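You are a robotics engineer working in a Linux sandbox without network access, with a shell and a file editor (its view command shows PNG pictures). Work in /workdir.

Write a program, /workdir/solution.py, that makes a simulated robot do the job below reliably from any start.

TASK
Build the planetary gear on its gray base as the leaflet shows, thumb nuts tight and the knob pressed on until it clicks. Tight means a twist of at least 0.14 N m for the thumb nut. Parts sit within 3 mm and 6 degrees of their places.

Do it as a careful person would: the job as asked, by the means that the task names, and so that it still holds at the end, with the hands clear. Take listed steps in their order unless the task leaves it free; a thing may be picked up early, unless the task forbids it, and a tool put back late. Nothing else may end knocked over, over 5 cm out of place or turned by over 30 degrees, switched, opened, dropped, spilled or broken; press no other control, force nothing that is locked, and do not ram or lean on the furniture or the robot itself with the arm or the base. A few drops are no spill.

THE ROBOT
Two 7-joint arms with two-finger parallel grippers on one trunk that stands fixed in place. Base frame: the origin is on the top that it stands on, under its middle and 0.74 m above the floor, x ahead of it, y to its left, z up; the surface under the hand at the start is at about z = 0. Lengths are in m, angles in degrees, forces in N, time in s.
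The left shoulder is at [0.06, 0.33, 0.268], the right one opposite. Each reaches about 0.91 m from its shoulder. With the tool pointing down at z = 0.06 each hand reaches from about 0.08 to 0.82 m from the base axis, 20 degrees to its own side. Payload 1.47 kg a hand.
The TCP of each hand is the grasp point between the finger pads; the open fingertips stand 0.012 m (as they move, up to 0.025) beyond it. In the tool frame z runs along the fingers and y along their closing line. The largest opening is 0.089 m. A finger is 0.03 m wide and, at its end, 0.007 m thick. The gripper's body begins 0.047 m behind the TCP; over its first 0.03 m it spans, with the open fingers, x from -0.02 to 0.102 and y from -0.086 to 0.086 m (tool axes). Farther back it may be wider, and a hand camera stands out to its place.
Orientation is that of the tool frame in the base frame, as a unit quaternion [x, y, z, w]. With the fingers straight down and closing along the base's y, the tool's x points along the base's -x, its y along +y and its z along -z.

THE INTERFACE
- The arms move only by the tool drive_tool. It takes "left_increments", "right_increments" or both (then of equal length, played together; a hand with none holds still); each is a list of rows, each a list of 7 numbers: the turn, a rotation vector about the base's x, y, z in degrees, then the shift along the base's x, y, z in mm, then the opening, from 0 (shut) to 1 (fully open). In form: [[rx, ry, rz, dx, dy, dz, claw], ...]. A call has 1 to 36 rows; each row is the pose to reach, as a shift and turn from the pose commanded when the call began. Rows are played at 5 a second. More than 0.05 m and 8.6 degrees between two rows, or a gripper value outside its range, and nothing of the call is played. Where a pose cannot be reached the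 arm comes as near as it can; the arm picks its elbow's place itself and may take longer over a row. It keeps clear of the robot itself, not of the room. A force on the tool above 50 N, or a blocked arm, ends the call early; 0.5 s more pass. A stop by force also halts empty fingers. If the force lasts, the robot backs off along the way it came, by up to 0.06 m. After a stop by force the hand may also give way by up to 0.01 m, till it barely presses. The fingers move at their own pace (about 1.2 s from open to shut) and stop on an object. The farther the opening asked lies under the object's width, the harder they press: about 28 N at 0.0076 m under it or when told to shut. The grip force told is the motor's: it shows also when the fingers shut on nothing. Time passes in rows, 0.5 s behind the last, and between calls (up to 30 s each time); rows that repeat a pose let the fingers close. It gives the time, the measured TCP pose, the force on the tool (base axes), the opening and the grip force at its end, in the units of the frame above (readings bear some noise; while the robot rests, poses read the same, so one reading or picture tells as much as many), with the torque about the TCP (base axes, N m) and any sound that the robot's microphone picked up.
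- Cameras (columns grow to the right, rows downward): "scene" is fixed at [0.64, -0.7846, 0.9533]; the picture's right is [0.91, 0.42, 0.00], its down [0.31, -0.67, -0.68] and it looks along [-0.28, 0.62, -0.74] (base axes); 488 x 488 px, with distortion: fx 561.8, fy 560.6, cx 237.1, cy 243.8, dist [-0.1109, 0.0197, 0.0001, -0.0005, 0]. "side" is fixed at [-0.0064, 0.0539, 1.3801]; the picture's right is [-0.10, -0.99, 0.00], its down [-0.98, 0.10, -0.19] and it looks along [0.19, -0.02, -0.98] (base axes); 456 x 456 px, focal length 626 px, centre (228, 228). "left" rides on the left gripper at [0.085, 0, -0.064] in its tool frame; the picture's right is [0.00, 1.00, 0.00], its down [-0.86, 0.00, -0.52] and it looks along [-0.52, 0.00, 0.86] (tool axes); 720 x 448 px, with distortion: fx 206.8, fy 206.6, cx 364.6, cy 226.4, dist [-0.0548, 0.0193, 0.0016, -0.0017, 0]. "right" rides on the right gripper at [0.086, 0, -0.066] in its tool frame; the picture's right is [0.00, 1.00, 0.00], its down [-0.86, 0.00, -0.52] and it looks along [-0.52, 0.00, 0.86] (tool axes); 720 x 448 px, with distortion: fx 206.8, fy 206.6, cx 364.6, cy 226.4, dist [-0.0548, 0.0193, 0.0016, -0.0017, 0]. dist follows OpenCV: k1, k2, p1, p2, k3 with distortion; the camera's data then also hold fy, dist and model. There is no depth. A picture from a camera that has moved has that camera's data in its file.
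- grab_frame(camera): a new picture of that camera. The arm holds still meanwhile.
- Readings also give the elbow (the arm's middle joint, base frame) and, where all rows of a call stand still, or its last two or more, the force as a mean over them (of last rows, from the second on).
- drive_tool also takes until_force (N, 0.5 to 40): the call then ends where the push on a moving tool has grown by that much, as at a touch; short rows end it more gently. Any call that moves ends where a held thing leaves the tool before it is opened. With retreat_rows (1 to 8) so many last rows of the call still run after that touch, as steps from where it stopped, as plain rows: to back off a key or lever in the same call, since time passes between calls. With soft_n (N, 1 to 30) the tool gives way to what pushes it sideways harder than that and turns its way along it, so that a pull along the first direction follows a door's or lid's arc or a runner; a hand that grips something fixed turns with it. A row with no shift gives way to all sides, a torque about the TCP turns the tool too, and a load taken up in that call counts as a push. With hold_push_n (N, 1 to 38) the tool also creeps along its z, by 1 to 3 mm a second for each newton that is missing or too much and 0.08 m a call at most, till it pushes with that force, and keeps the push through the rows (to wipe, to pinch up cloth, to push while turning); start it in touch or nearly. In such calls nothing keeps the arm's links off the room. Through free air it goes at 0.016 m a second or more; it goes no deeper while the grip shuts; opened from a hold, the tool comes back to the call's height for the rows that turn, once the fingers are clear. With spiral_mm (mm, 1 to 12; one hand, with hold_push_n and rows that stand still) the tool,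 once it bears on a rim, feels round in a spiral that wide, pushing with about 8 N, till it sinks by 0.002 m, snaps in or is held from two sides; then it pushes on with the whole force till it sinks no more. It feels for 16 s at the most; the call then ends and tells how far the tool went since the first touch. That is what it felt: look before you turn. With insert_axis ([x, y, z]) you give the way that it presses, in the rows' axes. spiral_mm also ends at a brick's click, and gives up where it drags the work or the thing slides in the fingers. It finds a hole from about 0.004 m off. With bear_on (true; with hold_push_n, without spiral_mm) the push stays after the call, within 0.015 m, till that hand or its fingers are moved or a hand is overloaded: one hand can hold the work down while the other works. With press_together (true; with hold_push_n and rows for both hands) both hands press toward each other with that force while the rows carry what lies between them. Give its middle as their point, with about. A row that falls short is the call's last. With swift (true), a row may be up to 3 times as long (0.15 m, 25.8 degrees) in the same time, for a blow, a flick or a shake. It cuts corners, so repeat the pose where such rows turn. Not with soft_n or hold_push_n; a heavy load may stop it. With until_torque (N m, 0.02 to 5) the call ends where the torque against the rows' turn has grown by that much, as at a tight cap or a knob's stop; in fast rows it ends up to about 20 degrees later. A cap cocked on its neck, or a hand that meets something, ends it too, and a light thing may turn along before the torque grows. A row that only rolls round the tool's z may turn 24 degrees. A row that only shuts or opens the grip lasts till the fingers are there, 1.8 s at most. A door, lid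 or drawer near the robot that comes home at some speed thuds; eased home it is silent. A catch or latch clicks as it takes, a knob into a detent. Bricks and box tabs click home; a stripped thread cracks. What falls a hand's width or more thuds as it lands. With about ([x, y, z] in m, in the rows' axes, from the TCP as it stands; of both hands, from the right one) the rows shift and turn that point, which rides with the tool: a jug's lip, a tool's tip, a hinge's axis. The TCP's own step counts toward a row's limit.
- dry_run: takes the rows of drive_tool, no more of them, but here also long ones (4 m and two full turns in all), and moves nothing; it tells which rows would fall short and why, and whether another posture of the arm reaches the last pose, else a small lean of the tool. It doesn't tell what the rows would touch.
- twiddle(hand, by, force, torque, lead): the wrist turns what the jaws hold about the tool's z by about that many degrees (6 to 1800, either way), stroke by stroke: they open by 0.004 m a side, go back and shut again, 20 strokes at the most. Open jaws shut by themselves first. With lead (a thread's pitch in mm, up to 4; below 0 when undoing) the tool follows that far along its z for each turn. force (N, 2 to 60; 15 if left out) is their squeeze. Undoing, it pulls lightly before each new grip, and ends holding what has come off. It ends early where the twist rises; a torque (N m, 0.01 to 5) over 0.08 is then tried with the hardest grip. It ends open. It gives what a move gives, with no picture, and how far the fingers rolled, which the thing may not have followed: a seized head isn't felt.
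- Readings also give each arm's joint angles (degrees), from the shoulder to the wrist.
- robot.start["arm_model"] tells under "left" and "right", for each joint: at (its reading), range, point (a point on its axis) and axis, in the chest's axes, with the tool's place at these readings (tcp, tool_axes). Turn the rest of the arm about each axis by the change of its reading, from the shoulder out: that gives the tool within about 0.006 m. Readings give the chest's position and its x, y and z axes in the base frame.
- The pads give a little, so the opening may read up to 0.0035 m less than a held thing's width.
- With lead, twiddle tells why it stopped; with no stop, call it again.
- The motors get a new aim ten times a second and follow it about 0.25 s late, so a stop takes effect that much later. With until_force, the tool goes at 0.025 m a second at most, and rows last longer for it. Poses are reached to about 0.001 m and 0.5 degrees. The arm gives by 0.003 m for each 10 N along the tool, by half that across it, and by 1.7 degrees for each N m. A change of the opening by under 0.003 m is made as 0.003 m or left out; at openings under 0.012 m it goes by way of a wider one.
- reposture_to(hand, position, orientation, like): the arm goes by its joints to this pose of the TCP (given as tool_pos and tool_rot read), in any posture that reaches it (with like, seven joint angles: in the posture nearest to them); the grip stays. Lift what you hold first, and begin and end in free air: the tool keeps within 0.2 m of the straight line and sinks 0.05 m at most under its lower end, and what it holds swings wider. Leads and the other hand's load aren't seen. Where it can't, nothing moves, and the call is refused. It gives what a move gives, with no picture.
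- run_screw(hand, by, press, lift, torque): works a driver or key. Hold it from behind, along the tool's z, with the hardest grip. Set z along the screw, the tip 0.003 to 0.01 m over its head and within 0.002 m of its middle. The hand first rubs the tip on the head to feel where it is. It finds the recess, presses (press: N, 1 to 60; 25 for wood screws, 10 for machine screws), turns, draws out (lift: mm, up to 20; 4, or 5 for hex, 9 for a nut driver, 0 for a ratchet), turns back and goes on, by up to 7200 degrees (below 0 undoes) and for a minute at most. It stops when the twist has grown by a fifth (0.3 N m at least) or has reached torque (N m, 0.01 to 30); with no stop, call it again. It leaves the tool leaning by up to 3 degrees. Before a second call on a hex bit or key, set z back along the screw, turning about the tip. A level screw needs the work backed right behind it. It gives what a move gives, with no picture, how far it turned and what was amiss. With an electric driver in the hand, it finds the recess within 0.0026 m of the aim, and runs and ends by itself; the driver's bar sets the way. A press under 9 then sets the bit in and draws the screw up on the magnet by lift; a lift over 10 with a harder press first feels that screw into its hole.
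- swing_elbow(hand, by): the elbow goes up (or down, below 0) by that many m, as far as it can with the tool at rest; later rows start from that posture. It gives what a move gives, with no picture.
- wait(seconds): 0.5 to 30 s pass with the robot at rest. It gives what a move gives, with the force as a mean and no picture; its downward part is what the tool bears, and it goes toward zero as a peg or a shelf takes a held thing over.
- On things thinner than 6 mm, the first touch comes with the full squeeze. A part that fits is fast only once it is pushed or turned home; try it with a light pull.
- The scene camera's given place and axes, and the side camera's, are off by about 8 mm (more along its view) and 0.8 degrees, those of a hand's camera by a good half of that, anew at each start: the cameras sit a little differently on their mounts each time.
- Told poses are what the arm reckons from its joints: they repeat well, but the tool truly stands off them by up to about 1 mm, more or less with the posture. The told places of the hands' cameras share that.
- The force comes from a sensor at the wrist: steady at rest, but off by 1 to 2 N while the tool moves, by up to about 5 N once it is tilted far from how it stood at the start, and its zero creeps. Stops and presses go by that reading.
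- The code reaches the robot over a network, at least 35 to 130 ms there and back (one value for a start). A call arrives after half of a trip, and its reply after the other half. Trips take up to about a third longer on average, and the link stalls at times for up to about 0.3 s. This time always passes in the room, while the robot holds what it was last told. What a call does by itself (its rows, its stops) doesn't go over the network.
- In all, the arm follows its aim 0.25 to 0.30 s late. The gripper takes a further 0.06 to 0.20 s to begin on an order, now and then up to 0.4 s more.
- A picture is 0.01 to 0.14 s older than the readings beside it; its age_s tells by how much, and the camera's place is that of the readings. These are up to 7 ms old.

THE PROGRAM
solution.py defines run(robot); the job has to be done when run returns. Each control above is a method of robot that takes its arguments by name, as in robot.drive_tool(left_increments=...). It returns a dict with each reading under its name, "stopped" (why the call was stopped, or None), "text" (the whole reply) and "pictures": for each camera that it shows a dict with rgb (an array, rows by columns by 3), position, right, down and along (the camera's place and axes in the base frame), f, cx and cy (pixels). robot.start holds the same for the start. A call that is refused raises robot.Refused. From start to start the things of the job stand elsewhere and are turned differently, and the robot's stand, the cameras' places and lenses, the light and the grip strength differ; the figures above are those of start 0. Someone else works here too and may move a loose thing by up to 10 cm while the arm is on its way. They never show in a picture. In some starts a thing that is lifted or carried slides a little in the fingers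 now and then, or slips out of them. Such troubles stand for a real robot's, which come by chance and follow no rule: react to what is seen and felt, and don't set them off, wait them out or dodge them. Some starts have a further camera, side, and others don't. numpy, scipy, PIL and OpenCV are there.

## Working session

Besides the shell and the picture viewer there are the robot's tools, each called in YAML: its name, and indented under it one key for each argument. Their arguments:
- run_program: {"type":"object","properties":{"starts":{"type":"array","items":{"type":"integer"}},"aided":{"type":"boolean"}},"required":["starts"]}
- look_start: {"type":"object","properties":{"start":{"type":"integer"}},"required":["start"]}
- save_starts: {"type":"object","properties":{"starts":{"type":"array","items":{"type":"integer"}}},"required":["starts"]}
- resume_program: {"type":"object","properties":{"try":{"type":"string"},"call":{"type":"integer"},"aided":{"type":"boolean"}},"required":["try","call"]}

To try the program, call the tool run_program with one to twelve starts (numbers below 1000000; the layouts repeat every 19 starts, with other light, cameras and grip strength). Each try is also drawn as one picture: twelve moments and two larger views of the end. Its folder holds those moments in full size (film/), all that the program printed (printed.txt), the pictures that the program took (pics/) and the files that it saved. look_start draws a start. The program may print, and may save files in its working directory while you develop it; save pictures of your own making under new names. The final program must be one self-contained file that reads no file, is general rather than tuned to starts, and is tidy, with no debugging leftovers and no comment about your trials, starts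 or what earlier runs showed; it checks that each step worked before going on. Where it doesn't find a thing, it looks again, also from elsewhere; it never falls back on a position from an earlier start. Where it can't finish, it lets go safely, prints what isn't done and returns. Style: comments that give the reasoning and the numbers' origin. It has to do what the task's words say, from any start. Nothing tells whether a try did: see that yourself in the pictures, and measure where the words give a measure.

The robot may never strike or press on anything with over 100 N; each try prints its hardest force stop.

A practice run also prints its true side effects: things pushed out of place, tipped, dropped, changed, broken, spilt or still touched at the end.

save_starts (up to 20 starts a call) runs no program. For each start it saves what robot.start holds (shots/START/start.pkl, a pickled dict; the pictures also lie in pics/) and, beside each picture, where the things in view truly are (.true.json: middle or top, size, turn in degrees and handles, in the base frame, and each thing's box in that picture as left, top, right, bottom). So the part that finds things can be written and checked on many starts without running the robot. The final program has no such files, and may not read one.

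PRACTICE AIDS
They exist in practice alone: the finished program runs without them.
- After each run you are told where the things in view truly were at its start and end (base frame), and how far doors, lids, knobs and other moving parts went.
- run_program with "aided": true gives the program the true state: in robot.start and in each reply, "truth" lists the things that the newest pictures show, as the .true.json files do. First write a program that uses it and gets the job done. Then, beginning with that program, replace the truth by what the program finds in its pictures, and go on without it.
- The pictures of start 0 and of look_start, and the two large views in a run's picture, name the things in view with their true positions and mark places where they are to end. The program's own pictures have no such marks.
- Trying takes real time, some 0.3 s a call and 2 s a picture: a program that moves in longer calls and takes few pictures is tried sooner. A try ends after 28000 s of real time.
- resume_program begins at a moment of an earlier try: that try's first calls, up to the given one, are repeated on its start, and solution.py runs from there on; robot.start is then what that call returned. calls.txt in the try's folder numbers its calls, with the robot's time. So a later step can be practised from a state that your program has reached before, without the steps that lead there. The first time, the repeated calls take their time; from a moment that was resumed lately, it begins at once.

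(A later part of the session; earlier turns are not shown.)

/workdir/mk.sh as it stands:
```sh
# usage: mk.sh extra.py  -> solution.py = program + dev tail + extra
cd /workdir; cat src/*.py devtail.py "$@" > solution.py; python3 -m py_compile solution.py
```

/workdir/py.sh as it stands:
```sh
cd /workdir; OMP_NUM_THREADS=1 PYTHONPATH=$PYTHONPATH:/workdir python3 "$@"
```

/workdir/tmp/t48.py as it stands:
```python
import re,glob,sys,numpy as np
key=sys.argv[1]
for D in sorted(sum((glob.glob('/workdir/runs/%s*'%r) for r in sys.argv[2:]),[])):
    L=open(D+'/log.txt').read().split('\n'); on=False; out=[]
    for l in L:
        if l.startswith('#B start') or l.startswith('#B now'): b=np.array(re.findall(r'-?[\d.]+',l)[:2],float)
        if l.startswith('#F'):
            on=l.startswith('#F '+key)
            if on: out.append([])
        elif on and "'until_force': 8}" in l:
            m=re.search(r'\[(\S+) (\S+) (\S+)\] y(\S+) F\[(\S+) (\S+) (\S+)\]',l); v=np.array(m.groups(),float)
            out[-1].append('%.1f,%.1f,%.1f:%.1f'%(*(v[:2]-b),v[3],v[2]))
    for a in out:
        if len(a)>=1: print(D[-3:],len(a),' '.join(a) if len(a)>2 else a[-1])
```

run_program:
  starts: [116,110,111,115,109,100]
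  aided: true

```text
start 116: the program ran to its end; ended at 163 s after 106 calls; force stops 0; side effects: none; picture: runs/050_start116/film.png
truly, at the start (base frame, m): ball bearing middle [0.45, 0.216, 0.006], turned -40.0 degrees; planet pin middle [0.387, 0.129, 0.029], turned -90.0 degrees; flanged bushing middle [0.471, 0.404, 0.01], turned 0.0 degrees; planet gear middle [0.362, -0.067, 0.01], turned 18.0 degrees; tall spacer middle [0.536, -0.066, 0.013], turned 81.0 degrees; planet pin middle [0.387, 0.089, 0.029], turned -90.0 degrees; flanged bushing middle [0.195, 0.035, 0.01], turned -80.0 degrees; planet gear middle [0.485, 0.003, 0.01], turned -11.0 degrees; tall spacer middle [0.452, 0.458, 0.013], turned 2.0 degrees; planet pin middle [0.387, 0.049, 0.029], turned -90.0 degrees; flanged bushing middle [0.317, 0.122, 0.01], turned -2.0 degrees; planet gear middle [0.131, 0.262, 0.01], turned -162.0 degrees; tall spacer middle [0.231, 0.069, 0.013], turned 155.0 degrees; sun gear middle [0.246, 0.151, 0.032], turned 35.0 degrees; ring gear middle [0.169, 0.506, 0.009], turned -135.0 degrees; carrier plate middle [0.343, 0.541, 0.009], turned -105.0 degrees
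truly, at the end (base frame, m): ball bearing middle [0.315, 0.28, 0.017], turned -22.0 degrees; planet pin middle [0.387, 0.129, 0.029], turned -90.0 degrees; flanged bushing middle [0.471, 0.404, 0.01], turned 0.0 degrees; planet gear middle [0.362, -0.067, 0.01], turned 18.0 degrees; tall spacer middle [0.536, -0.066, 0.013], turned 81.0 degrees; planet pin middle [0.387, 0.089, 0.029], turned -90.0 degrees; flanged bushing middle [0.195, 0.035, 0.01], turned -80.0 degrees; planet gear middle [0.485, 0.003, 0.01], turned -11.0 degrees; tall spacer middle [0.452, 0.458, 0.013], turned 2.0 degrees; planet pin middle [0.387, 0.049, 0.029], turned -90.0 degrees; flanged bushing middle [0.317, 0.122, 0.01], turned -2.0 degrees; planet gear middle [0.131, 0.262, 0.01], turned -162.0 degrees; tall spacer middle [0.231, 0.069, 0.013], turned 155.0 degrees; sun gear middle [0.246, 0.151, 0.032], turned 35.0 degrees; ring gear middle [0.169, 0.506, 0.009], turned -135.0 degrees; carrier plate middle [0.343, 0.541, 0.009], turned -105.0 degrees
The planetary gear is built.

start 110: the program ran to its end; ended at 177 s after 110 calls; force stops 0; side effects: none; picture: runs/050_start110/film.png
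truly, at the start (base frame, m): ball bearing middle [0.591, -0.079, 0.006], turned 93.0 degrees; planet pin middle [0.382, 0.043, 0.029], turned -87.0 degrees; flanged bushing middle [0.453, -0.117, 0.01], turned 81.0 degrees; planet gear middle [0.203, -0.23, 0.01], turned -122.0 degrees; tall spacer middle [0.49, -0.164, 0.013], turned 109.0 degrees; planet pin middle [0.384, 0.003, 0.029], turned -87.0 degrees; flanged bushing middle [0.256, -0.02, 0.01], turned 36.0 degrees; planet gear middle [0.305, 0.045, 0.01], turned -74.0 degrees; tall spacer middle [0.496, 0.27, 0.013], turned 56.0 degrees; planet pin middle [0.386, -0.037, 0.029], turned -87.0 degrees; flanged bushing middle [0.338, -0.167, 0.01], turned -56.0 degrees; planet gear middle [0.165, 0.208, 0.01], turned 107.0 degrees; tall spacer middle [0.45, 0.092, 0.013], turned -160.0 degrees; sun gear middle [0.281, -0.126, 0.032], turned -15.0 degrees; ring gear middle [0.268, 0.454, 0.009], turned 76.0 degrees; carrier plate middle [0.444, 0.381, 0.009], turned -118.0 degrees
truly, at the end (base frame, m): ball bearing middle [0.315, 0.18, 0.017], turned 135.0 degrees; planet pin middle [0.382, 0.043, 0.029], turned -87.0 degrees; flanged bushing middle [0.453, -0.117, 0.01], turned 81.0 degrees; planet gear middle [0.203, -0.23, 0.01], turned -122.0 degrees; tall spacer middle [0.49, -0.164, 0.013], turned 109.0 degrees; planet pin middle [0.384, 0.003, 0.029], turned -87.0 degrees; flanged bushing middle [0.256, -0.02, 0.01], turned 36.0 degrees; planet gear middle [0.305, 0.045, 0.01], turned -74.0 degrees; tall spacer middle [0.496, 0.27, 0.013], turned 56.0 degrees; planet pin middle [0.386, -0.037, 0.029], turned -87.0 degrees; flanged bushing middle [0.338, -0.167, 0.01], turned -56.0 degrees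; planet gear middle [0.165, 0.208, 0.01], turned 107.0 degrees; tall spacer middle [0.45, 0.092, 0.013], turned -160.0 degrees; sun gear middle [0.281, -0.126, 0.032], turned -15.0 degrees; ring gear middle [0.268, 0.454, 0.009], turned 76.0 degrees; carrier plate middle [0.444, 0.381, 0.009], turned -118.0 degrees
The planetary gear is built.

start 111: the program ran to its end; ended at 198 s after 125 calls; force stops 0; side effects: none; picture: runs/050_start111/film.png
truly, at the start (base frame, m): ball bearing middle [0.218, -0.268, 0.006], turned -106.0 degrees; planet pin middle [0.35, -0.049, 0.029], turned -103.0 degrees; flanged bushing middle [0.407, -0.193, 0.01], turned -170.0 degrees; planet gear middle [0.185, -0.128, 0.01], turned -151.0 degrees; tall spacer middle [0.326, -0.259, 0.013], turned 46.0 degrees; planet pin middle [0.341, -0.088, 0.029], turned -103.0 degrees; flanged bushing middle [0.534, -0.048, 0.01], turned -41.0 degrees; planet gear middle [0.45, 0.23, 0.01], turned 87.0 degrees; tall spacer middle [0.172, -0.227, 0.013], turned 110.0 degrees; planet pin middle [0.332, -0.127, 0.029], turned -103.0 degrees; flanged bushing middle [0.14, 0.091, 0.01], turned -106.0 degrees; planet gear middle [0.252, -0.142, 0.01], turned -93.0 degrees; tall spacer middle [0.414, -0.313, 0.013], turned -117.0 degrees; sun gear middle [0.457, -0.199, 0.032], turned -172.0 degrees; ring gear middle [0.325, 0.353, 0.009], turned -111.0 degrees; carrier plate middle [0.494, 0.359, 0.009], turned 7.0 degrees
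truly, at the end (base frame, m): ball bearing middle [0.315, 0.13, 0.017], turned -45.0 degrees; planet pin middle [0.35, -0.049, 0.029], turned -103.0 degrees; flanged bushing middle [0.407, -0.193, 0.01], turned -170.0 degrees; planet gear middle [0.185, -0.128, 0.01], turned -151.0 degrees; tall spacer middle [0.326, -0.259, 0.013], turned 46.0 degrees; planet pin middle [0.341, -0.088, 0.029], turned -103.0 degrees; flanged bushing middle [0.534, -0.048, 0.01], turned -41.0 degrees; planet gear middle [0.45, 0.23, 0.01], turned 87.0 degrees; tall spacer middle [0.172, -0.227, 0.013], turned 110.0 degrees; planet pin middle [0.332, -0.127, 0.029], turned -103.0 degrees; flanged bushing middle [0.14, 0.091, 0.01], turned -106.0 degrees; planet gear middle [0.252, -0.142, 0.01], turned -93.0 degrees; tall spacer middle [0.414, -0.313, 0.013], turned -117.0 degrees; sun gear middle [0.457, -0.199, 0.032], turned -172.0 degrees; ring gear middle [0.325, 0.353, 0.009], turned -111.0 degrees; carrier plate middle [0.494, 0.359, 0.009], turned 7.0 degrees
The planetary gear is built.

start 115: the program ran to its end; ended at 203 s after 131 calls; force stops 0; side effects: none; picture: runs/050_start115/film.png
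truly, at the start (base frame, m): ball bearing middle [0.169, -0.196, 0.006], turned -162.0 degrees; planet pin middle [0.444, -0.038, 0.029], turned -97.0 degrees; flanged bushing middle [0.601, -0.182, 0.01], turned -174.0 degrees; planet gear middle [0.168, 0.082, 0.01], turned -143.0 degrees; tall spacer middle [0.449, 0.093, 0.013], turned -167.0 degrees; planet pin middle [0.439, -0.078, 0.029], turned -97.0 degrees; flanged bushing middle [0.511, -0.26, 0.01], turned 134.0 degrees; planet gear middle [0.222, -0.079, 0.01], turned -172.0 degrees; tall spacer middle [0.303, -0.152, 0.013], turned -143.0 degrees; planet pin middle [0.434, -0.117, 0.029], turned -97.0 degrees; flanged bushing middle [0.53, -0.155, 0.01], turned 12.0 degrees; planet gear middle [0.254, -0.21, 0.01], turned -80.0 degrees; tall spacer middle [0.436, 0.058, 0.013], turned -38.0 degrees; sun gear middle [0.341, -0.249, 0.032], turned -133.0 degrees; ring gear middle [0.226, 0.355, 0.009], turned 109.0 degrees; carrier plate middle [0.407, 0.433, 0.009], turned 66.0 degrees
truly, at the end (base frame, m): ball bearing middle [0.315, 0.08, 0.017], turned -52.0 degrees; planet pin middle [0.444, -0.038, 0.029], turned -97.0 degrees; flanged bushing middle [0.601, -0.182, 0.01], turned -174.0 degrees; planet gear middle [0.168, 0.082, 0.01], turned -143.0 degrees; tall spacer middle [0.449, 0.093, 0.013], turned -167.0 degrees; planet pin middle [0.439, -0.078, 0.029], turned -97.0 degrees; flanged bushing middle [0.511, -0.26, 0.01], turned 134.0 degrees; planet gear middle [0.222, -0.079, 0.01], turned -172.0 degrees; tall spacer middle [0.303, -0.152, 0.013], turned -143.0 degrees; planet pin middle [0.434, -0.117, 0.029], turned -97.0 degrees; flanged bushing middle [0.53, -0.155, 0.01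], turned 12.0 degrees; planet gear middle [0.254, -0.21, 0.01], turned -80.0 degrees; tall spacer middle [0.436, 0.058, 0.013], turned -38.0 degrees; sun gear middle [0.341, -0.249, 0.032], turned -133.0 degrees; ring gear middle [0.226, 0.355, 0.009], turned 109.0 degrees; carrier plate middle [0.407, 0.433, 0.009], turned 66.0 degrees
The planetary gear is built.

start 109: the program ran to its end; ended at 176 s after 112 calls; force stops 0; side effects: none; picture: runs/050_start109/film.png
truly, at the start (base frame, m): ball bearing middle [0.397, -0.173, 0.006], turned -159.0 degrees; planet pin middle [0.398, 0.012, 0.029], turned -73.0 degrees; flanged bushing middle [0.3, -0.103, 0.01], turned -180.0 degrees; planet gear middle [0.137, 0.191, 0.01], turned -114.0 degrees; tall spacer middle [0.313, 0.016, 0.013], turned 130.0 degrees; planet pin middle [0.41, -0.026, 0.029], turned -73.0 degrees; flanged bushing middle [0.235, -0.206, 0.01], turned 81.0 degrees; planet gear middle [0.315, -0.161, 0.01], turned 109.0 degrees; tall spacer middle [0.199, 0.122, 0.013], turned 59.0 degrees; planet pin middle [0.421, -0.064, 0.029], turned -73.0 degrees; flanged bushing middle [0.49, -0.023, 0.01], turned 91.0 degrees; planet gear middle [0.12, -0.093, 0.01], turned 141.0 degrees; tall spacer middle [0.259, 0.006, 0.013], turned 149.0 degrees; sun gear middle [0.245, -0.139, 0.032], turned 85.0 degrees; ring gear middle [0.287, 0.457, 0.009], turned 151.0 degrees; carrier plate middle [0.454, 0.367, 0.009], turned 174.0 degrees
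truly, at the end (base frame, m): ball bearing middle [0.315, 0.18, 0.017], turned -165.0 degrees; planet pin middle [0.398, 0.012, 0.029], turned -73.0 degrees; flanged bushing middle [0.3, -0.103, 0.01], turned -180.0 degrees; planet gear middle [0.137, 0.191, 0.01], turned -114.0 degrees; tall spacer middle [0.313, 0.016, 0.013], turned 130.0 degrees; planet pin middle [0.41, -0.026, 0.029], turned -73.0 degrees; flanged bushing middle [0.235, -0.206, 0.01], turned 81.0 degrees; planet gear middle [0.315, -0.161, 0.01], turned 109.0 degrees; tall spacer middle [0.199, 0.122, 0.013], turned 59.0 degrees; planet pin middle [0.421, -0.064, 0.029], turned -73.0 degrees; flanged bushing middle [0.49, -0.023, 0.01], turned 91.0 degrees; planet gear middle [0.12, -0.093, 0.01], turned 141.0 degrees; tall spacer middle [0.259, 0.006, 0.013], turned 149.0 degrees; sun gear middle [0.245, -0.139, 0.032], turned 85.0 degrees; ring gear middle [0.287, 0.457, 0.009], turned 151.0 degrees; carrier plate middle [0.454, 0.367, 0.009], turned 174.0 degrees
The planetary gear is built.

start 100: the program ran to its end; ended at 190 s after 112 calls; force stops 0; side effects: none; picture: runs/050_start100/film.png
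truly, at the start (base frame, m): ball bearing middle [0.064, 0.073, 0.006], turned -24.0 degrees; planet pin middle [0.379, 0.111, 0.029], turned -90.0 degrees; flanged bushing middle [0.321, 0.078, 0.01], turned 19.0 degrees; planet gear middle [0.262, 0.142, 0.01], turned 41.0 degrees; tall spacer middle [0.505, 0.335, 0.013], turned -178.0 degrees; planet pin middle [0.379, 0.071, 0.029], turned -90.0 degrees; flanged bushing middle [0.421, -0.118, 0.01], turned 167.0 degrees; planet gear middle [0.286, -0.099, 0.01], turned -35.0 degrees; tall spacer middle [0.111, 0.135, 0.013], turned -108.0 degrees; planet pin middle [0.379, 0.031, 0.029], turned -90.0 degrees; flanged bushing middle [0.278, 0.019, 0.01], turned -56.0 degrees; planet gear middle [0.46, 0.009, 0.01], turned -155.0 degrees; tall spacer middle [0.494, -0.097, 0.013], turned 135.0 degrees; sun gear middle [0.496, 0.262, 0.032], turned 91.0 degrees; ring gear middle [0.215, 0.519, 0.009], turned 77.0 degrees; carrier plate middle [0.394, 0.472, 0.009], turned -143.0 degrees
truly, at the end (base frame, m): ball bearing middle [0.315, 0.28, 0.017], turned -74.0 degrees; planet pin middle [0.379, 0.111, 0.029], turned -90.0 degrees; flanged bushing middle [0.321, 0.078, 0.01], turned 19.0 degrees; planet gear middle [0.262, 0.142, 0.01], turned 41.0 degrees; tall spacer middle [0.505, 0.335, 0.013], turned -178.0 degrees; planet pin middle [0.379, 0.071, 0.029], turned -90.0 degrees; flanged bushing middle [0.421, -0.118, 0.01], turned 167.0 degrees; planet gear middle [0.286, -0.099, 0.01], turned -35.0 degrees; tall spacer middle [0.111, 0.135, 0.013], turned -108.0 degrees; planet pin middle [0.379, 0.031, 0.029], turned -90.0 degrees; flanged bushing middle [0.278, 0.019, 0.01], turned -56.0 degrees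; planet gear middle [0.46, 0.009, 0.01], turned -155.0 degrees; tall spacer middle [0.494, -0.097, 0.013], turned 135.0 degrees; sun gear middle [0.496, 0.262, 0.032], turned 91.0 degrees; ring gear middle [0.215, 0.519, 0.009], turned 77.0 degrees; carrier plate middle [0.394, 0.472, 0.009], turned -143.0 degrees
The planetary gear is built.
```

```bash
cd /workdir && sh py.sh tmp/t47.py $(cd runs; ls -d 050_*); for d in runs/050_*; do echo $d $(awk '/^#F/{if(cur!="")printf "%s:%d ", cur, n; cur=substr($2,1,3); n=0} /until_force.: 2}/{n++} END{printf "%s:%d", cur, n}' $d/log.txt); done
```

```text
runs/050_start100 bea:1 bea:2
runs/050_start109 bea:6
runs/050_start110 bea:5
runs/050_start111 bea:1 bea:4
runs/050_start115 bea:1 bea:4
runs/050_start116 bea:4
```

```bash
cd /workdir && sh mk.sh tmp/devrun.py
```

```text
(no output)
```

run_program:
  starts: [78,112,113,116]
  aided: true

```text
start 78: the program ran to its end; ended at 1573 s after 676 calls; force stops 0; side effects: none; picture: runs/051_start78/film.png
truly, at the start (base frame, m): ball bearing middle [0.45, 0.216, 0.006], turned -40.0 degrees; planet pin middle [0.387, 0.129, 0.029], turned -90.0 degrees; flanged bushing middle [0.471, 0.404, 0.01], turned 0.0 degrees; planet gear middle [0.362, -0.067, 0.01], turned 18.0 degrees; tall spacer middle [0.536, -0.066, 0.013], turned 81.0 degrees; planet pin middle [0.387, 0.089, 0.029], turned -90.0 degrees; flanged bushing middle [0.195, 0.035, 0.01], turned -80.0 degrees; planet gear middle [0.485, 0.003, 0.01], turned -11.0 degrees; tall spacer middle [0.452, 0.458, 0.013], turned 2.0 degrees; planet pin middle [0.387, 0.049, 0.029], turned -90.0 degrees; flanged bushing middle [0.317, 0.122, 0.01], turned -2.0 degrees; planet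 gear middle [0.131, 0.262, 0.01], turned -162.0 degrees; tall spacer middle [0.231, 0.069, 0.013], turned 155.0 degrees; sun gear middle [0.246, 0.151, 0.032], turned 35.0 degrees; ring gear middle [0.169, 0.506, 0.009], turned -135.0 degrees; carrier plate middle [0.343, 0.541, 0.009], turned -105.0 degrees
truly, at the end (base frame, m): ball bearing middle [0.314, 0.28, 0.017], turned -23.0 degrees; planet pin middle [0.297, 0.251, 0.029], turned -92.0 degrees; flanged bushing middle [0.298, 0.31, 0.028], turned -15.0 degrees; planet gear middle [0.298, 0.31, 0.032], turned 71.0 degrees; tall spacer middle [0.276, 0.281, 0.031], turned 66.0 degrees; planet pin middle [0.298, 0.309, 0.029], turned -23.0 degrees; flanged bushing middle [0.297, 0.251, 0.028], turned -37.0 degrees; planet gear middle [0.348, 0.28, 0.032], turned -44.0 degrees; tall spacer middle [0.333, 0.247, 0.031], turned -37.0 degrees; planet pin middle [0.348, 0.28, 0.029], turned -136.0 degrees; flanged bushing middle [0.348, 0.28, 0.028], turned -20.0 degrees; planet gear middle [0.297, 0.251, 0.032], turned -116.0 degrees; tall spacer middle [0.333, 0.313, 0.031], turned -151.0 degrees; sun gear middle [0.314, 0.28, 0.044], turned 26.0 degrees; ring gear middle [0.315, 0.28, 0.027], turned 172.0 degrees; carrier plate middle [0.316, 0.282, 0.052], turned 150.0 degrees
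The sun gear: it slipped out of the fingers.
The ring gear: it slipped out of the fingers.
The carrier: the base seems to have moved.
The planetary gear is built.

start 112: the program ran to its end; ended at 1595 s after 673 calls; force stops 0; side effects: none; picture: runs/051_start112/film.png
truly, at the start (base frame, m): ball bearing middle [0.215, -0.209, 0.006], turned 151.0 degrees; planet pin middle [0.38, -0.084, 0.029], turned -85.0 degrees; flanged bushing middle [0.209, 0.22, 0.01], turned 55.0 degrees; planet gear middle [0.51, -0.06, 0.01], turned 175.0 degrees; tall spacer middle [0.45, -0.083, 0.013], turned 34.0 degrees; planet pin middle [0.383, -0.124, 0.029], turned -85.0 degrees; flanged bushing middle [0.385, -0.034, 0.01], turned -84.0 degrees; planet gear middle [0.515, -0.301, 0.01], turned -144.0 degrees; tall spacer middle [0.448, -0.018, 0.013], turned 119.0 degrees; planet pin middle [0.387, -0.163, 0.029], turned -85.0 degrees; flanged bushing middle [0.619, -0.163, 0.01], turned 89.0 degrees; planet gear middle [0.414, -0.333, 0.01], turned 67.0 degrees; tall spacer middle [0.249, -0.146, 0.013], turned 89.0 degrees; sun gear middle [0.312, -0.085, 0.032], turned -82.0 degrees; ring gear middle [0.228, 0.331, 0.009], turned 79.0 degrees; carrier plate middle [0.414, 0.397, 0.009], turned -77.0 degrees
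truly, at the end (base frame, m): ball bearing middle [0.314, 0.08, 0.017], turned 166.0 degrees; planet pin middle [0.297, 0.051, 0.029], turned -59.0 degrees; flanged bushing middle [0.348, 0.08, 0.028], turned 0.0 degrees; planet gear middle [0.297, 0.051, 0.032], turned 170.0 degrees; tall spacer middle [0.276, 0.08, 0.031], turned 25.0 degrees; flanged bushing middle [0.298, 0.051, 0.028], turned -54.0 degrees; planet gear middle [0.348, 0.08, 0.032], turned -142.0 degrees; tall spacer middle [0.333, 0.114, 0.031], turned 92.0 degrees; planet pin middle [0.348, 0.08, 0.029], turned -119.0 degrees; flanged bushing middle [0.298, 0.109, 0.028], turned 14.0 degrees; planet gear middle [0.298, 0.11, 0.032], turned 119.0 degrees; tall spacer middle [0.334, 0.047, 0.031], turned 117.0 degrees; sun gear middle [0.314, 0.08, 0.044], turned -63.0 degrees; ring gear middle [0.315, 0.08, 0.027], turned 86.0 degrees; carrier plate middle [0.311, 0.08, 0.052], turned -90.0 degrees; thumb nut middle [0.276, 0.08, 0.061], turned -91.0 degrees
The bushing: it slipped out of the fingers.
The bushing: the base seems to have moved.
The planet gear: the base seems to have moved.
The planetary gear is built.

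start 113: the program ran to its end; ended at 1352 s after 556 calls; force stops 0; side effects: none; picture: runs/051_start113/film.png
truly, at the start (base frame, m): ball bearing middle [0.287, 0.061, 0.006], turned 103.0 degrees; planet pin middle [0.378, 0.014, 0.029], turned -102.0 degrees; flanged bushing middle [0.247, -0.207, 0.01], turned 9.0 degrees; planet gear middle [0.391, -0.189, 0.01], turned -139.0 degrees; tall spacer middle [0.433, 0.218, 0.013], turned 3.0 degrees; planet pin middle [0.37, -0.025, 0.029], turned -102.0 degrees; flanged bushing middle [0.37, 0.3, 0.01], turned 72.0 degrees; planet gear middle [0.494, -0.096, 0.01], turned -157.0 degrees; tall spacer middle [0.433, -0.127, 0.013], turned 0.0 degrees; planet pin middle [0.361, -0.064, 0.029], turned -102.0 degrees; flanged bushing middle [0.464, -0.021, 0.01], turned 132.0 degrees; planet gear middle [0.516, 0.094, 0.01], turned 161.0 degrees; tall spacer middle [0.178, 0.105, 0.013], turned 159.0 degrees; sun gear middle [0.121, -0.005, 0.032], turned 99.0 degrees; ring gear middle [0.196, 0.426, 0.009], turned 91.0 degrees; carrier plate middle [0.409, 0.475, 0.009], turned 51.0 degrees
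truly, at the end (base frame, m): ball bearing middle [0.315, 0.18, 0.017], turned 147.0 degrees; planet pin middle [0.298, 0.151, 0.029], turned -87.0 degrees; flanged bushing middle [0.348, 0.18, 0.028], turned 22.0 degrees; planet gear middle [0.298, 0.208, 0.032], turned -73.0 degrees; tall spacer middle [0.277, 0.181, 0.031], turned -4.0 degrees; planet pin middle [0.298, 0.209, 0.029], turned -28.0 degrees; flanged bushing middle [0.298, 0.151, 0.028], turned 18.0 degrees; planet gear middle [0.348, 0.18, 0.032], turned -172.0 degrees; tall spacer middle [0.333, 0.147, 0.031], turned 16.0 degrees; planet pin middle [0.348, 0.18, 0.029], turned -138.0 degrees; flanged bushing middle [0.298, 0.209, 0.028], turned 179.0 degrees; planet gear middle [0.298, 0.151, 0.032], turned -170.0 degrees; tall spacer middle [0.334, 0.213, 0.031], turned -141.0 degrees; sun gear middle [0.315, 0.18, 0.044], turned 94.0 degrees; ring gear middle [0.314, 0.179, 0.027], turned -78.0 degrees; carrier plate middle [0.317, 0.177, 0.052], turned 30.0 degrees
The bushing: it slipped out of the fingers.
The bushing: it slipped out of the fingers.
The planetary gear is built.

start 116: the program ran to its end; ended at 1660 s after 813 calls; force stops 1, the hardest at 50 N; side effects: none; picture: runs/051_start116/film.png
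truly, at the start (base frame, m): ball bearing middle [0.45, 0.216, 0.006], turned -40.0 degrees; planet pin middle [0.387, 0.129, 0.029], turned -90.0 degrees; flanged bushing middle [0.471, 0.404, 0.01], turned 0.0 degrees; planet gear middle [0.362, -0.067, 0.01], turned 18.0 degrees; tall spacer middle [0.536, -0.066, 0.013], turned 81.0 degrees; planet pin middle [0.387, 0.089, 0.029], turned -90.0 degrees; flanged bushing middle [0.195, 0.035, 0.01], turned -80.0 degrees; planet gear middle [0.485, 0.003, 0.01], turned -11.0 degrees; tall spacer middle [0.452, 0.458, 0.013], turned 2.0 degrees; planet pin middle [0.387, 0.049, 0.029], turned -90.0 degrees; flanged bushing middle [0.317, 0.122, 0.01], turned -2.0 degrees; planet gear middle [0.131, 0.262, 0.01], turned -162.0 degrees; tall spacer middle [0.231, 0.069, 0.013], turned 155.0 degrees; sun gear middle [0.246, 0.151, 0.032], turned 35.0 degrees; ring gear middle [0.169, 0.506, 0.009], turned -135.0 degrees; carrier plate middle [0.343, 0.541, 0.009], turned -105.0 degrees
truly, at the end (base frame, m): ball bearing middle [0.315, 0.279, 0.017], turned -82.0 degrees; planet pin middle [0.298, 0.25, 0.029], turned -77.0 degrees; flanged bushing middle [0.298, 0.308, 0.028], turned -13.0 degrees; planet gear middle [0.298, 0.308, 0.032], turned 72.0 degrees; tall spacer middle [0.277, 0.279, 0.031], turned 83.0 degrees; planet pin middle [0.298, 0.308, 0.029], turned -29.0 degrees; flanged bushing middle [0.298, 0.25, 0.028], turned -36.0 degrees; planet gear middle [0.349, 0.279, 0.032], turned -26.0 degrees; tall spacer middle [0.334, 0.246, 0.031], turned -46.0 degrees; planet pin middle [0.349, 0.279, 0.029], turned -140.0 degrees; flanged bushing middle [0.349, 0.279, 0.028], turned -20.0 degrees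; planet gear middle [0.298, 0.25, 0.032], turned -120.0 degrees; tall spacer middle [0.334, 0.312, 0.031], turned -143.0 degrees; sun gear middle [0.315, 0.279, 0.044], turned 60.0 degrees; ring gear middle [0.315, 0.278, 0.027], turned 162.0 degrees; carrier plate middle [0.317, 0.282, 0.052], turned 150.0 degrees
The bearing: stopped in row 2 (left hand): the force on the tool passed its limit at 50 N 
The planet gear: it is no longer where it was seen.
The carrier: the base seems to have moved.
The planetary gear is built.
```

```bash
cd /workdir; for s in 78 116; do grep -A16 -E '^#F planet gear pla\[1[0-9]{2} 2[5-9]' runs/051_start$s/log.txt | grep -v 'pic#' | sed -E "s/ T\[[^]]*\]//" | cut -c1-130 | head -15; done; sh py.sh tmp/t48.py carrier 051; grep -h -m3 '^#H carr' runs/051_*/log.txt
```

```text
#F planet gear pla[130 262]52
 235 driv l 398 [296.2 310.1 140.7] y-178.7 F[0.1 0.0 -0.2] g26.5   
 236 repo l 399 [134.6 256.1 140.1] y126.5 F[0.8 -0.3 -1.2] g26.5   
 237 driv l 401 [134.7 256.0 139.8] y126.4 F[0.6 0.0 -1.4] g60.3   
   dry every row is in reach
 239 driv l 405 [135.0 256.2 63.8] y126.4 F[0.5 -0.3 -0.9] g60.3 {'until_force': 5}  
 241 driv l 407 [134.7 255.3 42.6] y128.5 F[0.2 -0.1 -1.2] g60.3 {'until_force': 4}  
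 242 driv l 409 [134.7 255.3 42.6] y128.5 F[0.3 -0.2 -0.6] g19.2   
 243 driv l 411 [142.0 248.2 44.7] y128.5 F[0.3 -0.1 -1.6] g19.2 {'until_force': 9}  
 244 driv l 413 [142.3 248.0 64.6] y128.5 F[0.5 -0.5 -1.4] g19.2 {'until_force': 9}  
 245 driv l 414 [141.7 248.5 160.2] y128.6 F[0.3 -0.1 -1.3] g19.2   
 246 repo l 417 [263.8 -66.2 159.4] y120.0 F[0.2 -0.4 -1.4] g19.2   
 247 driv l 418 [263.6 -65.3 73.0] y120.0 F[0.1 -0.3 -1.5] g19.2   
 248 driv l 423 [263.9 -66.0 42.6] y120.0 F[0.5 -0.1 -0.7] g19.2 {'until_force': 2} STOP the force on the tool changed by as much 
 249 driv l 424 [263.9 -66.0 42.6] y120.0 F[0.4 -0.2 -1.4] g26.0   
#F planet gear pla[131 259]51
 363 driv l 619 [299.7 308.9 140.0] y177.6 F[0.2 -0.4 0.4] g26.4   
 364 repo l 620 [132.2 257.4 139.8] y126.3 F[0.4 -0.1 0.8] g26.4   
 365 driv l 622 [132.2 256.9 139.6] y126.2 F[0.3 0.0 0.8] g60.4   
   dry every row is in reach
 367 driv l 626 [133.3 257.0 64.6] y126.2 F[0.3 -0.3 0.9] g60.4 {'until_force': 5}  
 369 driv l 628 [135.1 255.9 42.4] y126.7 F[0.3 -0.1 0.7] g60.4 {'until_force': 4}  
 370 driv l 630 [135.2 256.0 42.5] y127.1 F[0.3 -0.6 2.0] g19.1   
 371 driv l 632 [142.7 249.2 44.5] y127.2 F[0.2 0.1 0.6] g19.1 {'until_force': 9}  
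 372 driv l 634 [142.5 249.2 64.1] y127.2 F[0.3 -0.2 0.4] g19.1 {'until_force': 9}  
 373 driv l 635 [142.0 249.6 159.9] y127.2 F[0.2 -0.2 0.7] g19.1   
 374 repo l 637 [261.8 -65.1 159.9] y120.1 F[0.3 -0.1 0.8] g19.1   
 375 driv l 639 [261.4 -63.3 72.7] y120.1 F[0.2 -0.3 0.6] g19.1   
 376 driv l 643 [261.9 -64.5 42.5] y119.8 F[0.3 -0.3 1.4] g19.1 {'until_force': 2} STOP the force on the tool changed by as much a
 377 driv l 644 [261.8 -64.5 42.4] y119.8 F[0.1 -0.3 0.9] g26.1   
112 10 -0.5,0.3,179.7:87.4 -0.1,0.1,179.7:87.3 0.0,0.0,179.7:87.7 -0.2,0.0,179.7:87.4 -0.2,-0.1,-179.7:87.0 0.1,-0.1,179.3:87.6 -0.1,-0.1,179.3:87.3 0.1,0.3,179.8:86.9 0.5,0.3,179.8:87.6 -0.3,0.3,-179.9:76.9
113 1 -0.2,0.2,-179.8:77.0
116 12 1.1,-0.3,123.3:108.6 -0.3,0.8,123.8:88.4 1.4,-1.0,123.3:89.7 0.0,1.0,123.4:88.2 0.2,0.3,124.5:88.5 0.8,0.2,122.4:89.0 0.5,0.2,123.8:88.2 0.4,0.5,123.3:88.5 1.2,-1.7,123.7:89.2 0.2,1.0,123.4:87.8 0.1,0.8,124.7:87.4 1.1,0.3,122.4:88.5
116 12 0.7,-1.0,-165.1:109.2 -0.8,0.1,-164.9:89.2 -0.2,-0.2,-164.9:89.7 -1.3,0.2,-164.9:88.5 0.2,-0.1,-164.3:90.1 -1.1,0.6,-165.5:88.7 -0.1,-1.1,-165.1:90.1 -0.4,0.4,-165.1:89.3 1.3,0.4,-164.8:89.9 -1.3,0.1,-164.7:88.0 -0.8,0.2,-163.6:88.4 0.2,-0.3,-166.2:89.3
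116 1 -0.2,-0.4,75.0:76.9
t78 1 0.6,0.0,123.3:77.0
#H carr pic 125 took [0.0 0.0 0.0] TRUE [-4.2 0.6 -0.2] yaw 28 tilt 0
#H carr pic 126 took [0.0 0.0 0.0] TRUE [-3.9 0.5 0.3] yaw 29 tilt 4
#H carr pic 127 took [0.0 0.0 0.0] TRUE [-4.3 -0.3 0.4] yaw 29 tilt 4
#H carr pic 114 took [0.0 0.0 0.0] TRUE [0.7 -2.5 -0.1] yaw 30 tilt 0
#H carr pic 144 took [0.0 0.0 0.0] TRUE [-3.1 -0.1 -0.0] yaw 30 tilt 0
#H carr pic 151 took [0.0 0.0 0.0] TRUE [2.0 2.4 -0.3] yaw 30 tilt 0
#H carr pic 152 took [0.0 0.0 0.0] TRUE [1.8 2.5 -0.1] yaw 30 tilt 6
#H carr pic 112 took [0.0 0.0 0.0] TRUE [-2.9 0.8 0.5] yaw 30 tilt 0
#H carr pic 119 took [0.0 0.0 0.0] TRUE [2.1 2.5 -0.5] yaw 30 tilt 1
```

```bash
cd /workdir; ls; wc -l src/*.py; grep -n -B25 -A12 'passed its limit' runs/051_start116/log.txt | cut -c1-260 | head -120
```

```text
__pycache__
cam.py
dev.py
devtail.py
ev.sh
fitbase0.py
kin0.py
lg.sh
lib0.py
log.txt
mk.sh
mont.py
pics
py.sh
runs
seg.sh
sg.sh
shots
show.sh
solution.py
src
start0
sub.py
tmp
topview.py
    65 src/a_head.py
   182 src/b_arm.py
   133 src/c_view.py
   112 src/d_base.py
   471 src/e_shape.py
   276 src/g_cell.py
   348 src/h_job.py
   344 src/i_build.py
  1931 total
126- 113 driv l 158 [317.6 278.4 48.2] y120.2 F[0.1 0.0 0.6] T[0.00 0.01 0.01] g22.1 {'until_force': 2} STOP the force on the tool changed by as much as was as 
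127- 114 pic#42 left
128-#H bear pic 42 took [0.0 0.0 0.0] TRUE [-0.4 1.1 0.1] yaw 0 tilt 3
129- 115 driv l 159 [317.2 278.8 51.5] y120.2 F[-0.1 0.1 0.1] T[-0.01 -0.02 0.01] g22.1   
130- 116 driv l 160 [315.3 278.4 50.1] y120.3 F[-0.2 0.1 0.2] T[-0.01 -0.04 0.01] g22.1   
131- 117 driv l 162 [315.2 278.4 47.0] y120.3 F[0.3 0.2 0.5] T[-0.02 -0.05 0.01] g22.1 {'until_force': 2} STOP the force on the tool changed by as much as was as 
132- 118 pic#43 left
133-#H bear pic 43 took [0.0 0.0 0.0] TRUE [0.2 0.9 0.3] yaw 0 tilt 2
134- 119 driv l 163 [315.4 278.4 50.2] y120.3 F[-0.1 0.0 0.0] T[0.00 -0.02 0.01] g22.1   
135- 120 driv l 164 [315.4 278.4 48.8] y119.7 F[-0.1 0.0 0.2] T[0.01 -0.03 0.01] g22.1   
136- 121 driv l 166 [315.8 278.7 46.9] y119.7 F[0.2 0.6 0.6] T[-0.02 -0.03 0.01] g22.1 {'until_force': 2} STOP the force on the tool changed by as much as was as 
137- 122 pic#44 left
138-#H bear pic 44 took [0.0 0.0 0.0] TRUE [-0.7 0.8 0.4] yaw 0 tilt 3
139- 123 driv l 167 [315.5 278.6 49.8] y119.7 F[-0.1 -0.1 0.2] T[0.02 -0.03 0.01] g22.1   
140- 124 driv l 168 [315.6 279.8 48.6] y120.2 F[0.1 0.1 0.2] T[-0.01 0.00 0.01] g22.1   
141- 125 driv l 169 [315.5 279.7 47.6] y120.2 F[-0.2 0.0 0.6] T[-0.02 -0.04 0.01] g22.1 {'until_force': 2} STOP the force on the tool changed by as much as was as 
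142- 126 pic#45 left
143-#H bear pic 45 took [0.0 0.0 0.0] TRUE [-0.1 0.9 -0.3] yaw 0 tilt 3
144- 127 driv l 170 [315.8 278.5 50.4] y120.2 F[-0.2 0.2 0.3] T[-0.03 -0.04 0.01] g22.1   
145- 128 driv l 171 [315.7 279.1 49.4] y120.3 F[-0.2 0.0 0.4] T[0.01 -0.04 0.01] g22.1   
146- 129 driv l 174 [315.4 278.6 44.7] y120.3 F[1.0 0.0 0.7] T[0.00 -0.04 0.01] g22.1 {'until_force': 2} STOP the force on the tool changed by as much as was as 
147- 130 driv l 176 [315.4 278.6 44.7] y120.3 F[0.1 0.0 0.7] T[-0.01 0.00 0.02] g28.7   
148- 131 driv l 177 [315.4 278.9 90.2] y120.3 F[-0.1 0.0 0.5] T[0.01 -0.03 0.02] g28.7   
149- 132 driv l 179 [315.0 278.7 60.9] y120.3 F[-0.1 0.0 0.5] T[0.00 -0.03 0.01] g0.0 {'until_force': 4}  
150- 133 driv l 183 [315.6 278.6 46.4] y120.3 F[-0.3 0.1 2.7] T[-0.01 0.01 0.02] g0.0 {'until_force': 6}  
151: 134 driv l 184 [316.4 278.9 47.3] y120.3 F[0.2 -0.1 0.7] T[0.01 0.00 0.02] g13.2  STOP the force on the tool passed its limit at 50 N (th 
152:## The bearing: stopped in row 2 (left hand): the force on the tool passed its limit at 50 N (the readings are from after the stop); the commanded pose is now the measured one.
153- 135 driv l 186 [316.4 279.0 47.1] y120.3 F[-0.1 -0.1 0.4] T[0.01 -0.03 0.01] g20.5   
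154- 136 driv l 187 [315.9 279.5 92.3] y120.3 F[0.2 0.1 0.4] T[-0.01 0.01 0.01] g20.5   
155- 137 driv l 188 [316.0 278.6 139.9] y120.3 F[0.0 0.2 0.2] T[-0.02 0.00 0.01] g20.5   
156- 138 repo l 193 [269.9 618.3 380.6] y28.7 F[0.2 0.1 0.4] T[-0.01 0.01 0.02] g20.5   
157- 139 repo r 200 [499.8 -131.0 150.5] y0.1 F[-0.3 -0.4 0.2] T[0.05 -0.04 0.00] g88.8   
158- 140 pic#46 right
159- 141 repo r 202 [630.4 -71.1 149.9] y0.1 F[-0.3 -0.4 0.4] T[0.05 -0.05 0.00] g88.8   
160- 142 pic#47 right
161- 143 repo r 209 [269.7 -421.5 379.7] y1.4 F[-0.5 -0.2 0.4] T[0.04 -0.06 0.00] g88.8   
162- 144 repo l 215 [185.2 -131.2 149.3] y0.2 F[0.4 0.3 0.5] T[-0.03 0.05 0.02] g20.5   
163- 145 pic#48 left
164- 146 repo l 218 [344.1 -131.4 149.5] y0.0 F[0.2 0.0 0.6] T[0.01 0.02 0.02] g20.5   
```

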